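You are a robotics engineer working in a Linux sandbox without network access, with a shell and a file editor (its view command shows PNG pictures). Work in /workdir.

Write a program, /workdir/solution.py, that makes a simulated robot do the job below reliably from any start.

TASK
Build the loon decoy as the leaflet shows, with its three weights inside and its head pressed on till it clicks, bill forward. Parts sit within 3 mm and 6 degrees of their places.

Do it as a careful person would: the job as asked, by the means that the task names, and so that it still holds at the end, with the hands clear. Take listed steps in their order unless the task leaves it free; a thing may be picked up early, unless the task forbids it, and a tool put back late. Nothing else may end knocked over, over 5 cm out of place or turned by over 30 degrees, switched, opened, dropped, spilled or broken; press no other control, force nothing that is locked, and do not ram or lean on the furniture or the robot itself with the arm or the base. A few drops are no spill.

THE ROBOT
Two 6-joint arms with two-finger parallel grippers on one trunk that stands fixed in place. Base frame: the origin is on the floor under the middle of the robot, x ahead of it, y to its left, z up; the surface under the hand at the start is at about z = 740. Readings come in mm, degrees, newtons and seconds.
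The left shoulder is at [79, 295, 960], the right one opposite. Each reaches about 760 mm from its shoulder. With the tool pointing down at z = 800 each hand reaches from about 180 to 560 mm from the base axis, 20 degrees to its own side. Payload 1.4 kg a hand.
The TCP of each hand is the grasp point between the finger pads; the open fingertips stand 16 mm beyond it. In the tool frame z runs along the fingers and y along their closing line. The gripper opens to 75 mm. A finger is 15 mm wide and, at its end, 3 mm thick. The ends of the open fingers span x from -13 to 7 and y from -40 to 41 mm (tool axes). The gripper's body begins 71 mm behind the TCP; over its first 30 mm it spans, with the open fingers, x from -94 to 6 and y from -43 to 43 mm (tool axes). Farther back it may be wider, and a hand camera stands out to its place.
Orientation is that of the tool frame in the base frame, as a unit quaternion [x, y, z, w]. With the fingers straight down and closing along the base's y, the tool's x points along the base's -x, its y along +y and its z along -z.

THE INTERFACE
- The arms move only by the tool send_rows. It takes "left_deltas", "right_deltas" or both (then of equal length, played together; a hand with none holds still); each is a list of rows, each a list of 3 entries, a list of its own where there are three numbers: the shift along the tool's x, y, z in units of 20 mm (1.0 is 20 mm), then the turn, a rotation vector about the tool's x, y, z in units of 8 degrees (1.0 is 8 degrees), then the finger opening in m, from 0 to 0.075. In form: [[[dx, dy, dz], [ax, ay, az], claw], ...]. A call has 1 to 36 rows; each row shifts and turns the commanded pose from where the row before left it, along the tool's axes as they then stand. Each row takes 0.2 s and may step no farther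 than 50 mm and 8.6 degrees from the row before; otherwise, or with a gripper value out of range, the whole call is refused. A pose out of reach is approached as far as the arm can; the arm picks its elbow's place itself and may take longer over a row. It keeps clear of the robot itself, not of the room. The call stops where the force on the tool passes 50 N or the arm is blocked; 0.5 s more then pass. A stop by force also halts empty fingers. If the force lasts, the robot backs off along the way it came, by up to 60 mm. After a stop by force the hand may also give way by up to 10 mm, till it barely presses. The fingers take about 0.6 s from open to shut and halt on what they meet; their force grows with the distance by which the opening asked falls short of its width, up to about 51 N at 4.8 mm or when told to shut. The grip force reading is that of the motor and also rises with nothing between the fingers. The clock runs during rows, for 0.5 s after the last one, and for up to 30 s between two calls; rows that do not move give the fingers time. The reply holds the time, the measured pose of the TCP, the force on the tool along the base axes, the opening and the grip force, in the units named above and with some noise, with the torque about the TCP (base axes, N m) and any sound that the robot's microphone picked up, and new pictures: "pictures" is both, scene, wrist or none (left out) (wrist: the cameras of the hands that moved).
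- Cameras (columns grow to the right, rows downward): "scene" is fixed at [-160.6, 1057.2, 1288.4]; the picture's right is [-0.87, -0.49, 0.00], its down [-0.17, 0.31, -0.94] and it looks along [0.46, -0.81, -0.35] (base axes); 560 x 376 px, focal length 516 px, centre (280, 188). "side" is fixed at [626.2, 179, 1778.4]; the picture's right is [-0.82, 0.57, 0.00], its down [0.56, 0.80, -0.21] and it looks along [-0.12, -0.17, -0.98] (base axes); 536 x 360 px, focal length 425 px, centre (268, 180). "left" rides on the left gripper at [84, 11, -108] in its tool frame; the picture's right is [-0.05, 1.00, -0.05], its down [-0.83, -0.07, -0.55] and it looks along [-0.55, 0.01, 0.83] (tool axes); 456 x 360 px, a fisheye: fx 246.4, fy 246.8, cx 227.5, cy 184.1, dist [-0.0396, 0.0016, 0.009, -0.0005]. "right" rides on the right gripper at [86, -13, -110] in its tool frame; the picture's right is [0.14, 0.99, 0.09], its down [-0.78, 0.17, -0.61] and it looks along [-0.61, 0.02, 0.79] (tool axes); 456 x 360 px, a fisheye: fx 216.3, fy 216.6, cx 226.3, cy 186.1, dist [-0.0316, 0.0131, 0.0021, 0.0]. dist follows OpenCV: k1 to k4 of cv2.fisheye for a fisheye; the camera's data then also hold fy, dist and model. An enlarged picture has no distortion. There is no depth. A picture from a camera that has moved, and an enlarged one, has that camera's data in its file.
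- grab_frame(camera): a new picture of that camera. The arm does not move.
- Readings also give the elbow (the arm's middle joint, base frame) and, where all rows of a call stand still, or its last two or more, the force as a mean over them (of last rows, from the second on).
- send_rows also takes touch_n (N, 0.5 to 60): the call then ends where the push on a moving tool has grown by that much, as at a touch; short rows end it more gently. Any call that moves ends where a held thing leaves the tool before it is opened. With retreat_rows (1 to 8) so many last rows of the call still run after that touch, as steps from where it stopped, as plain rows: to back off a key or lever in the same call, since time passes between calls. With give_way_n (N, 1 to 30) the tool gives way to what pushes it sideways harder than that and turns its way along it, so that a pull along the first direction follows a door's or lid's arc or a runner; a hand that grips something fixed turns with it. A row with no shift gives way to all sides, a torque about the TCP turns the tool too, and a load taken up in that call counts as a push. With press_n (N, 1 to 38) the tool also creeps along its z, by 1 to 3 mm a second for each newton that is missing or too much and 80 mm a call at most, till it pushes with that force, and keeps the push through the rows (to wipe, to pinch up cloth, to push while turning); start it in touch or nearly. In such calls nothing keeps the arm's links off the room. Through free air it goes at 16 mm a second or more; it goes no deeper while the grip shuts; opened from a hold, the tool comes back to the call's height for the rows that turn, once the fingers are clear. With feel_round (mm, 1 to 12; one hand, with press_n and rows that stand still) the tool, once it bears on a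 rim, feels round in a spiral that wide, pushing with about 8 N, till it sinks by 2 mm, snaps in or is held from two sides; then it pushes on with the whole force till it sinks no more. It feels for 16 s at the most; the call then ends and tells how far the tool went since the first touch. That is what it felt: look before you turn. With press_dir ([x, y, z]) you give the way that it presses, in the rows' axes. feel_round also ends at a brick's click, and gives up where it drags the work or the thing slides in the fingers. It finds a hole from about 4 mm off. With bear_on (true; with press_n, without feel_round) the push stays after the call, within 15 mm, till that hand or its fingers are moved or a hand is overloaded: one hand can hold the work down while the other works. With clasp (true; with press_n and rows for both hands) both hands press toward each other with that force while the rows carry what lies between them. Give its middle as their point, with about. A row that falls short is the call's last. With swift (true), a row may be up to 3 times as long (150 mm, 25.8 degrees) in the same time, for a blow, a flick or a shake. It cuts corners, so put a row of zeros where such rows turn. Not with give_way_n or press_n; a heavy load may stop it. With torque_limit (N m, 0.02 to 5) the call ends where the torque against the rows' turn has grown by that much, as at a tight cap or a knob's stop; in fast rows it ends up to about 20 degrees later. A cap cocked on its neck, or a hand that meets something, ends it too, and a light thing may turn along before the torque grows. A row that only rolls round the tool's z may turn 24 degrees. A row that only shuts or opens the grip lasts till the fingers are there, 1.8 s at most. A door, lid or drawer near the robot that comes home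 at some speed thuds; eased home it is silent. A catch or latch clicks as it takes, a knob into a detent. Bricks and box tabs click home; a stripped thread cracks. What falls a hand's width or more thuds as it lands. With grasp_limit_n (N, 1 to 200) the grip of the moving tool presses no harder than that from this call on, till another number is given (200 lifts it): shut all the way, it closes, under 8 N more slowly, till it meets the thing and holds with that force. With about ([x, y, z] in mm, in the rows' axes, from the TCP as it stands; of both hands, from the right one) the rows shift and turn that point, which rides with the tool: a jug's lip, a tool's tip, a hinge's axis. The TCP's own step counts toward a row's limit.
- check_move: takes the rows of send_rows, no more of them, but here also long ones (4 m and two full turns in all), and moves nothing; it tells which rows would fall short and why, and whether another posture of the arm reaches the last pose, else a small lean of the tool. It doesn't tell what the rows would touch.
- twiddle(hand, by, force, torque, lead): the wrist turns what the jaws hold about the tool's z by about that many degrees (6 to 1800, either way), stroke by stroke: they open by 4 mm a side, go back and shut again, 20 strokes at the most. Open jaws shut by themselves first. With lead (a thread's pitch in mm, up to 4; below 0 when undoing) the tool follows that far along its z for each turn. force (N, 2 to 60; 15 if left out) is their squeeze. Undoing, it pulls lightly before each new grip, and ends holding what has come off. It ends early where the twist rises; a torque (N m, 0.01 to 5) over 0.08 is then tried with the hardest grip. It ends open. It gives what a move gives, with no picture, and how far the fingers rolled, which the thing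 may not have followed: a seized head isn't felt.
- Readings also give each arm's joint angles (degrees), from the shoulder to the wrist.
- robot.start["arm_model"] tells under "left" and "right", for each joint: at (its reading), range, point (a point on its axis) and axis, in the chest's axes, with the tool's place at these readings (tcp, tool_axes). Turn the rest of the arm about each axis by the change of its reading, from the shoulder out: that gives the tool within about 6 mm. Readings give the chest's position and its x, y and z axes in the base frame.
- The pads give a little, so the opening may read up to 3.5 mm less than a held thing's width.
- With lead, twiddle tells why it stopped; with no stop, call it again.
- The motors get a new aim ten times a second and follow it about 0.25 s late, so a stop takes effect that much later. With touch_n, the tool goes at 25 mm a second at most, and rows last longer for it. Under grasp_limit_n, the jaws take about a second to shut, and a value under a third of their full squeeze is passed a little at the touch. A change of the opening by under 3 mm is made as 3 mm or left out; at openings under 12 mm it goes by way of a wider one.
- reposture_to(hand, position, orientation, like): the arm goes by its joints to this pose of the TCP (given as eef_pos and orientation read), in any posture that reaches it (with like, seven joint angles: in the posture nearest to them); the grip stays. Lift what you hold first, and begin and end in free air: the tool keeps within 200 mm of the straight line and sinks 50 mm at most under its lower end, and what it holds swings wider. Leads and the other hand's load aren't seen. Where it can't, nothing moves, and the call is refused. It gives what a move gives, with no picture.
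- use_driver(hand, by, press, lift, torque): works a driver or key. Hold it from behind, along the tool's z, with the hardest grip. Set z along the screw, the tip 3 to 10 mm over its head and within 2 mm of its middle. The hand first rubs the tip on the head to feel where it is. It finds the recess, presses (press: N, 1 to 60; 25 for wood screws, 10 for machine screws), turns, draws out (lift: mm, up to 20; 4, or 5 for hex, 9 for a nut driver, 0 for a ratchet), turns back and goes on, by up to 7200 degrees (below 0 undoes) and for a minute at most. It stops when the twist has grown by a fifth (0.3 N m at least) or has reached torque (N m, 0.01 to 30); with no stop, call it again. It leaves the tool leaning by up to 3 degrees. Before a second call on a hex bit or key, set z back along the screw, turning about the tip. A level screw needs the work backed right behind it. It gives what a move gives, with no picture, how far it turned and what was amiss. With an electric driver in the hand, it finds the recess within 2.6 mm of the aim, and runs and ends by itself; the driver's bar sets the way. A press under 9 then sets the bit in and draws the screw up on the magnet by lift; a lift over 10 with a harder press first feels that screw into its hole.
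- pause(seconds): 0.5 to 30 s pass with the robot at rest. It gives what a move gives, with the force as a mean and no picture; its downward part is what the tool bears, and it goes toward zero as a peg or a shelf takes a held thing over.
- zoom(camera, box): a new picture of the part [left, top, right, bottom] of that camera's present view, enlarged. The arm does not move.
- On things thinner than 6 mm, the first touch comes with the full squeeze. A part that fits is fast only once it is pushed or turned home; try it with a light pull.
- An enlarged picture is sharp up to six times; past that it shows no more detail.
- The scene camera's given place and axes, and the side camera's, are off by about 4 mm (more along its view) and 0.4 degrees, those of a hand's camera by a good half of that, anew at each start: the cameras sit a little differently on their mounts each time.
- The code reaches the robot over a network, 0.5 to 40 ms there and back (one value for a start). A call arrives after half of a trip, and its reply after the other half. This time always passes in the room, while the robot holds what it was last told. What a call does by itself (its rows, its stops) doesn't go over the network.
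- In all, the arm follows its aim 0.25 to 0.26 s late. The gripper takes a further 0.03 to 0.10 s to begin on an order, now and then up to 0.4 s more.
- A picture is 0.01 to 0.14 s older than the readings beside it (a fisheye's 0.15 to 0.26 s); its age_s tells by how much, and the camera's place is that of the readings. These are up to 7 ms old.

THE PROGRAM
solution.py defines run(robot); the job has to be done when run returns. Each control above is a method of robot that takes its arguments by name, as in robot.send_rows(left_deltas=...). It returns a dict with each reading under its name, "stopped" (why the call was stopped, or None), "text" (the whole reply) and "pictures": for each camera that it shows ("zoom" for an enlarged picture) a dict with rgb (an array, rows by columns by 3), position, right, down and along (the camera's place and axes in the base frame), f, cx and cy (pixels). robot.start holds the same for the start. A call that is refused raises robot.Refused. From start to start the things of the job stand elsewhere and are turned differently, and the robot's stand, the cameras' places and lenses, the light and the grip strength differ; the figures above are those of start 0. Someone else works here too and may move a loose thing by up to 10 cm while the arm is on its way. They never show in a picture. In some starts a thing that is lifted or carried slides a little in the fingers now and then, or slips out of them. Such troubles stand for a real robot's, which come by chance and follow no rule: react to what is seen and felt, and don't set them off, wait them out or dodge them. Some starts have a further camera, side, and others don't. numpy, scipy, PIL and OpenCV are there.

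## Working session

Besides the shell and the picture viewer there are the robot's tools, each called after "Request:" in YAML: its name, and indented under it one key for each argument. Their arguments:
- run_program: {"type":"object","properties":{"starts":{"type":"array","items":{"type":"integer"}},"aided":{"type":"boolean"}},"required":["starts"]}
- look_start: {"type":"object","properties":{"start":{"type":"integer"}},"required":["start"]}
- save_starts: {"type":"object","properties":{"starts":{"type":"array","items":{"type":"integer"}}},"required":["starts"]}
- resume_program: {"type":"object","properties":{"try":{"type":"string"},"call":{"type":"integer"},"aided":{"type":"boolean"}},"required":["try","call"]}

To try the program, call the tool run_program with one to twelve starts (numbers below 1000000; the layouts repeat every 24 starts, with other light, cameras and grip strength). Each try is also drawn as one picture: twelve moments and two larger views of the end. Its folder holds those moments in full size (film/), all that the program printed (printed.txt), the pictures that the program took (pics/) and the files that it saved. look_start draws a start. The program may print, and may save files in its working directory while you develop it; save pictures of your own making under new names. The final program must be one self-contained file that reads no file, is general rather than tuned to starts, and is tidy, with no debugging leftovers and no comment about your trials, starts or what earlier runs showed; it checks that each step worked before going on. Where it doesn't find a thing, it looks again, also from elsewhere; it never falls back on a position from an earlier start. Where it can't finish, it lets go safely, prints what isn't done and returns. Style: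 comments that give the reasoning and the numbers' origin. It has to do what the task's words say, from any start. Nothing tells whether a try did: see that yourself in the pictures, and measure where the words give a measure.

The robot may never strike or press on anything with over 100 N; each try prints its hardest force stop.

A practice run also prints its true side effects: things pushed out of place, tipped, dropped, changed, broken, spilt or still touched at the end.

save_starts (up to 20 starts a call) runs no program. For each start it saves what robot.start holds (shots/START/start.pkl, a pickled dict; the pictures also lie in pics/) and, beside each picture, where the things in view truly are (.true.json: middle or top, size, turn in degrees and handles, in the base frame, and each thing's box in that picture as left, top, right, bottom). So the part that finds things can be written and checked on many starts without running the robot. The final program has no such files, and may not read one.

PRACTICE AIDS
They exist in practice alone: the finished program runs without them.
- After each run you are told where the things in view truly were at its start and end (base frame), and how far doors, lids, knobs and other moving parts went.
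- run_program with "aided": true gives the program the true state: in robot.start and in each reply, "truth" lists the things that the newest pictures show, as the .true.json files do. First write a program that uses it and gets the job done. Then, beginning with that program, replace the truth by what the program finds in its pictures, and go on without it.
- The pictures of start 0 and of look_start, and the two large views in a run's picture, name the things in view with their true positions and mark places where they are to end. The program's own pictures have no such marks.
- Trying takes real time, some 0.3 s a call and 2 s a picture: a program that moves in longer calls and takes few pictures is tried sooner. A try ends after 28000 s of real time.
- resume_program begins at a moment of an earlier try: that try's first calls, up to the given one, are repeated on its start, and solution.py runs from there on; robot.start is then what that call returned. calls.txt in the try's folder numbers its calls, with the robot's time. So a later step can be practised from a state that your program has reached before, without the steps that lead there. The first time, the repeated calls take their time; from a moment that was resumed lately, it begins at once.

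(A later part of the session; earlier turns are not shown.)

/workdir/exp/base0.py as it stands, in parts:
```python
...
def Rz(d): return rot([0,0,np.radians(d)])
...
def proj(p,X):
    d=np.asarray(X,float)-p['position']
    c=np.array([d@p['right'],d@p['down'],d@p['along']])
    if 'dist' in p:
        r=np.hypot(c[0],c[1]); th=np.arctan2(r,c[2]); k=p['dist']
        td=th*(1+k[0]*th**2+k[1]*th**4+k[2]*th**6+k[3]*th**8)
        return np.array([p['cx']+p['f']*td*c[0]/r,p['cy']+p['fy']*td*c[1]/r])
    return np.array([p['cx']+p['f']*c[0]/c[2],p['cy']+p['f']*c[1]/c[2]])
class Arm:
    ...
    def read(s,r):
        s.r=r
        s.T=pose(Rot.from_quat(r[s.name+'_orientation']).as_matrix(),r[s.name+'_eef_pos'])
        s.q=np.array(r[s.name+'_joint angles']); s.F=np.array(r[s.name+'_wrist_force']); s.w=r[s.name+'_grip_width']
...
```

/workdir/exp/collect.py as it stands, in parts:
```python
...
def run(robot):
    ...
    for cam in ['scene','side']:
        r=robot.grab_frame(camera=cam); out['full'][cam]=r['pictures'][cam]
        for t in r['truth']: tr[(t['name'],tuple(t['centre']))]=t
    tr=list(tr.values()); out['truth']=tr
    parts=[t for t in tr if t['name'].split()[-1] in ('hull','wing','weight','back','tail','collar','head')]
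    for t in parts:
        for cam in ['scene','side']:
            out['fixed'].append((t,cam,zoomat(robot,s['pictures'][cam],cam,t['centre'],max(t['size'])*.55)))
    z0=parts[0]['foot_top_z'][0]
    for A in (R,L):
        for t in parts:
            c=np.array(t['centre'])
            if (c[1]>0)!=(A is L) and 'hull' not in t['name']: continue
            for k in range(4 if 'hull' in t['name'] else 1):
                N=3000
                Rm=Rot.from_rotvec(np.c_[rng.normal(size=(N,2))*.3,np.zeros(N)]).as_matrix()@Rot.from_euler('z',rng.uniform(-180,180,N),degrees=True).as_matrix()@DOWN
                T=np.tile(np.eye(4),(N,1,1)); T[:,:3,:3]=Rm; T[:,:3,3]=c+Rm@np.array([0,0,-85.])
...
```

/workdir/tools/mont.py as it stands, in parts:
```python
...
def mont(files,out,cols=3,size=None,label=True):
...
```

View /workdir/v/a.png

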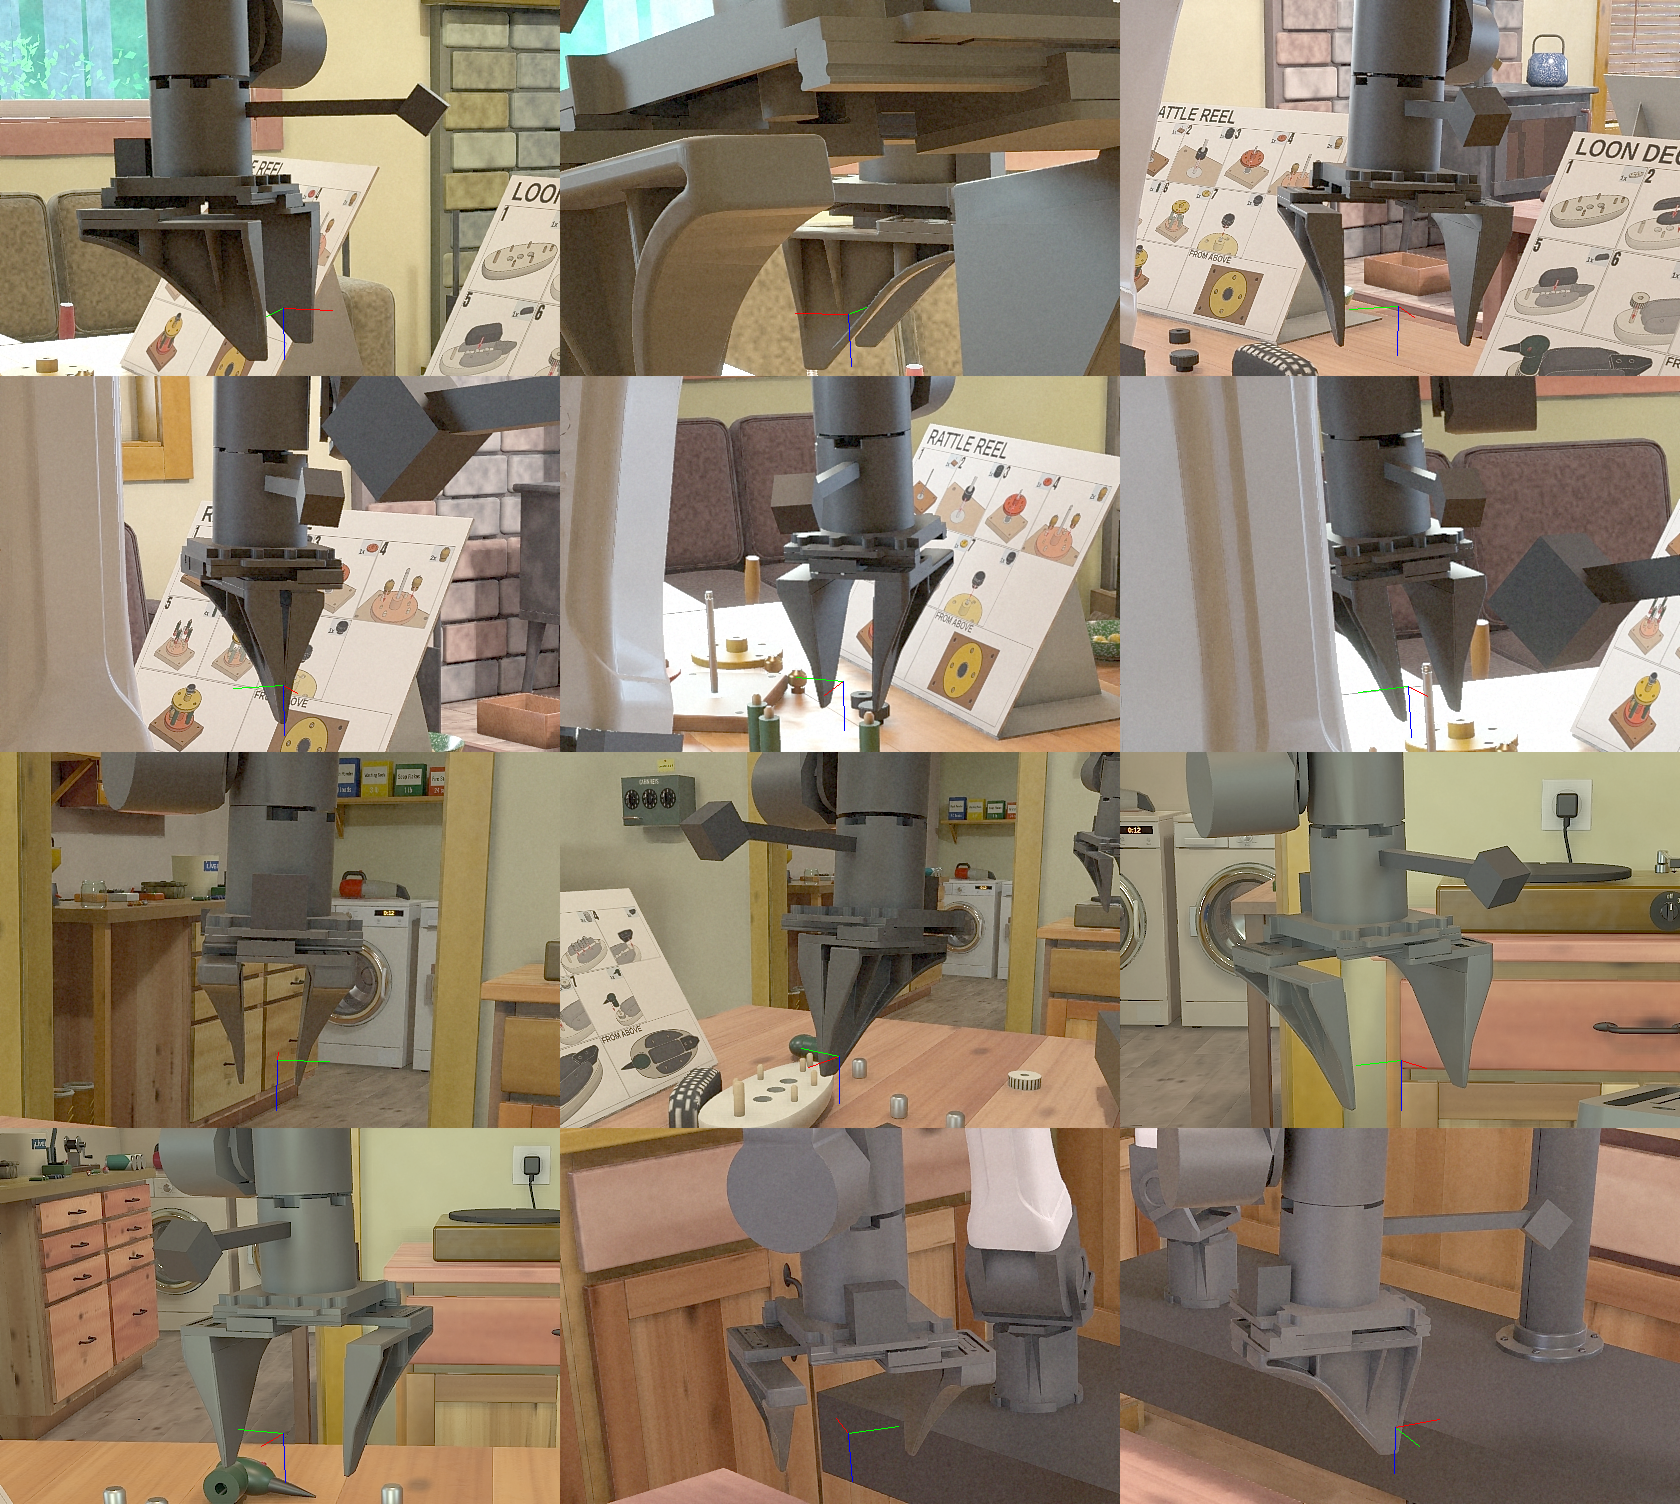

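```bash
cd /workdir; cat > /tmp/g.py <<'E'
import pickle,sys,numpy as np,cv2
sys.path.insert(0,'tools'); from mont import mont
exec(open('exp/base0.py').read())
def rect(p,t,h,hx,hy,sc,g=1):
    xs=np.arange(-hx,hx,1/sc); ys=np.arange(hy,-hy,-1/sc); X,Y=np.meshgrid(xs,ys)
    P=np.stack([X,Y,0*X],-1)@Rz(t['yaw']).T+[t['centre'][0],t['centre'][1],t['foot_top_z'][0]+h]-p['position']
    u=p['cx']+p['f']*(P@p['right'])/(P@p['along']); v=p['cy']+p['f']*(P@p['down'])/(P@p['along'])
    im=cv2.remap(p['rgb'][:,:,::-1].copy(),u.astype('f4'),v.astype('f4'),cv2.INTER_CUBIC)
    im=(255*(im/255.)**g).astype(np.uint8)
    for x in range(-hx//10*10,hx,10):
        for y in range(-hy//10*10,hy,10): cv2.circle(im,(int((x+hx)*sc),int((hy-y)*sc)),2 if x%50==0 and y%50==0 else 0,(255,255,0),-1)
    d=Rz(t['yaw']).T@(p['position']-t['centre']); cv2.putText(im,str((d/d[2])[:2].round(2)),(3,14),0,.5,(0,255,255))
    return im
D={}
for s in [2,3,6,7,11,17,23,9]:
    L=pickle.load(open(f'runs/007_start{s}/log.pkl','rb'))
    for t,cam,p in L['fixed']:
        d=p['position']-t['centre']; D.setdefault(t['name'].split()[-1],[]).append((np.hypot(*d[:2])/d[2],t,p))
for k in D: D[k].sort(key=lambda a:a[0])
a=[rect(p,t,40,150,70,5) for _,t,p in D['hull'][:2]]
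b=[rect(p,t,20,100,28,7.5) for _,t,p in D['wing'][:4]]
c=[rect(p,t,42,100,35,7.5) for _,t,p in D['back'][:2]]
cv2.imwrite('v/a.png',np.vstack([np.hstack(a)[:,:1500],b[0],b[1],c[0]]))
e=[rect(p,t,18,50,30,5,.5) for _,t,p in D['tail'][:3]]+[rect(p,t,40,70,50,5*50/70,.6)[:,:500] for _,t,p in D['head'][:3]]
g=lambda p:(255*(p['rgb'][:,:,::-1]/255.)**.6).astype(np.uint8)
e+=[g(p) for k in ['tail','wing','back','head'] for _,t,p in D[k][-3:]]
mont(e,'v/b.png',3,(500,330))
E
python3 /tmp/g.py
```

```text
(no output)
```

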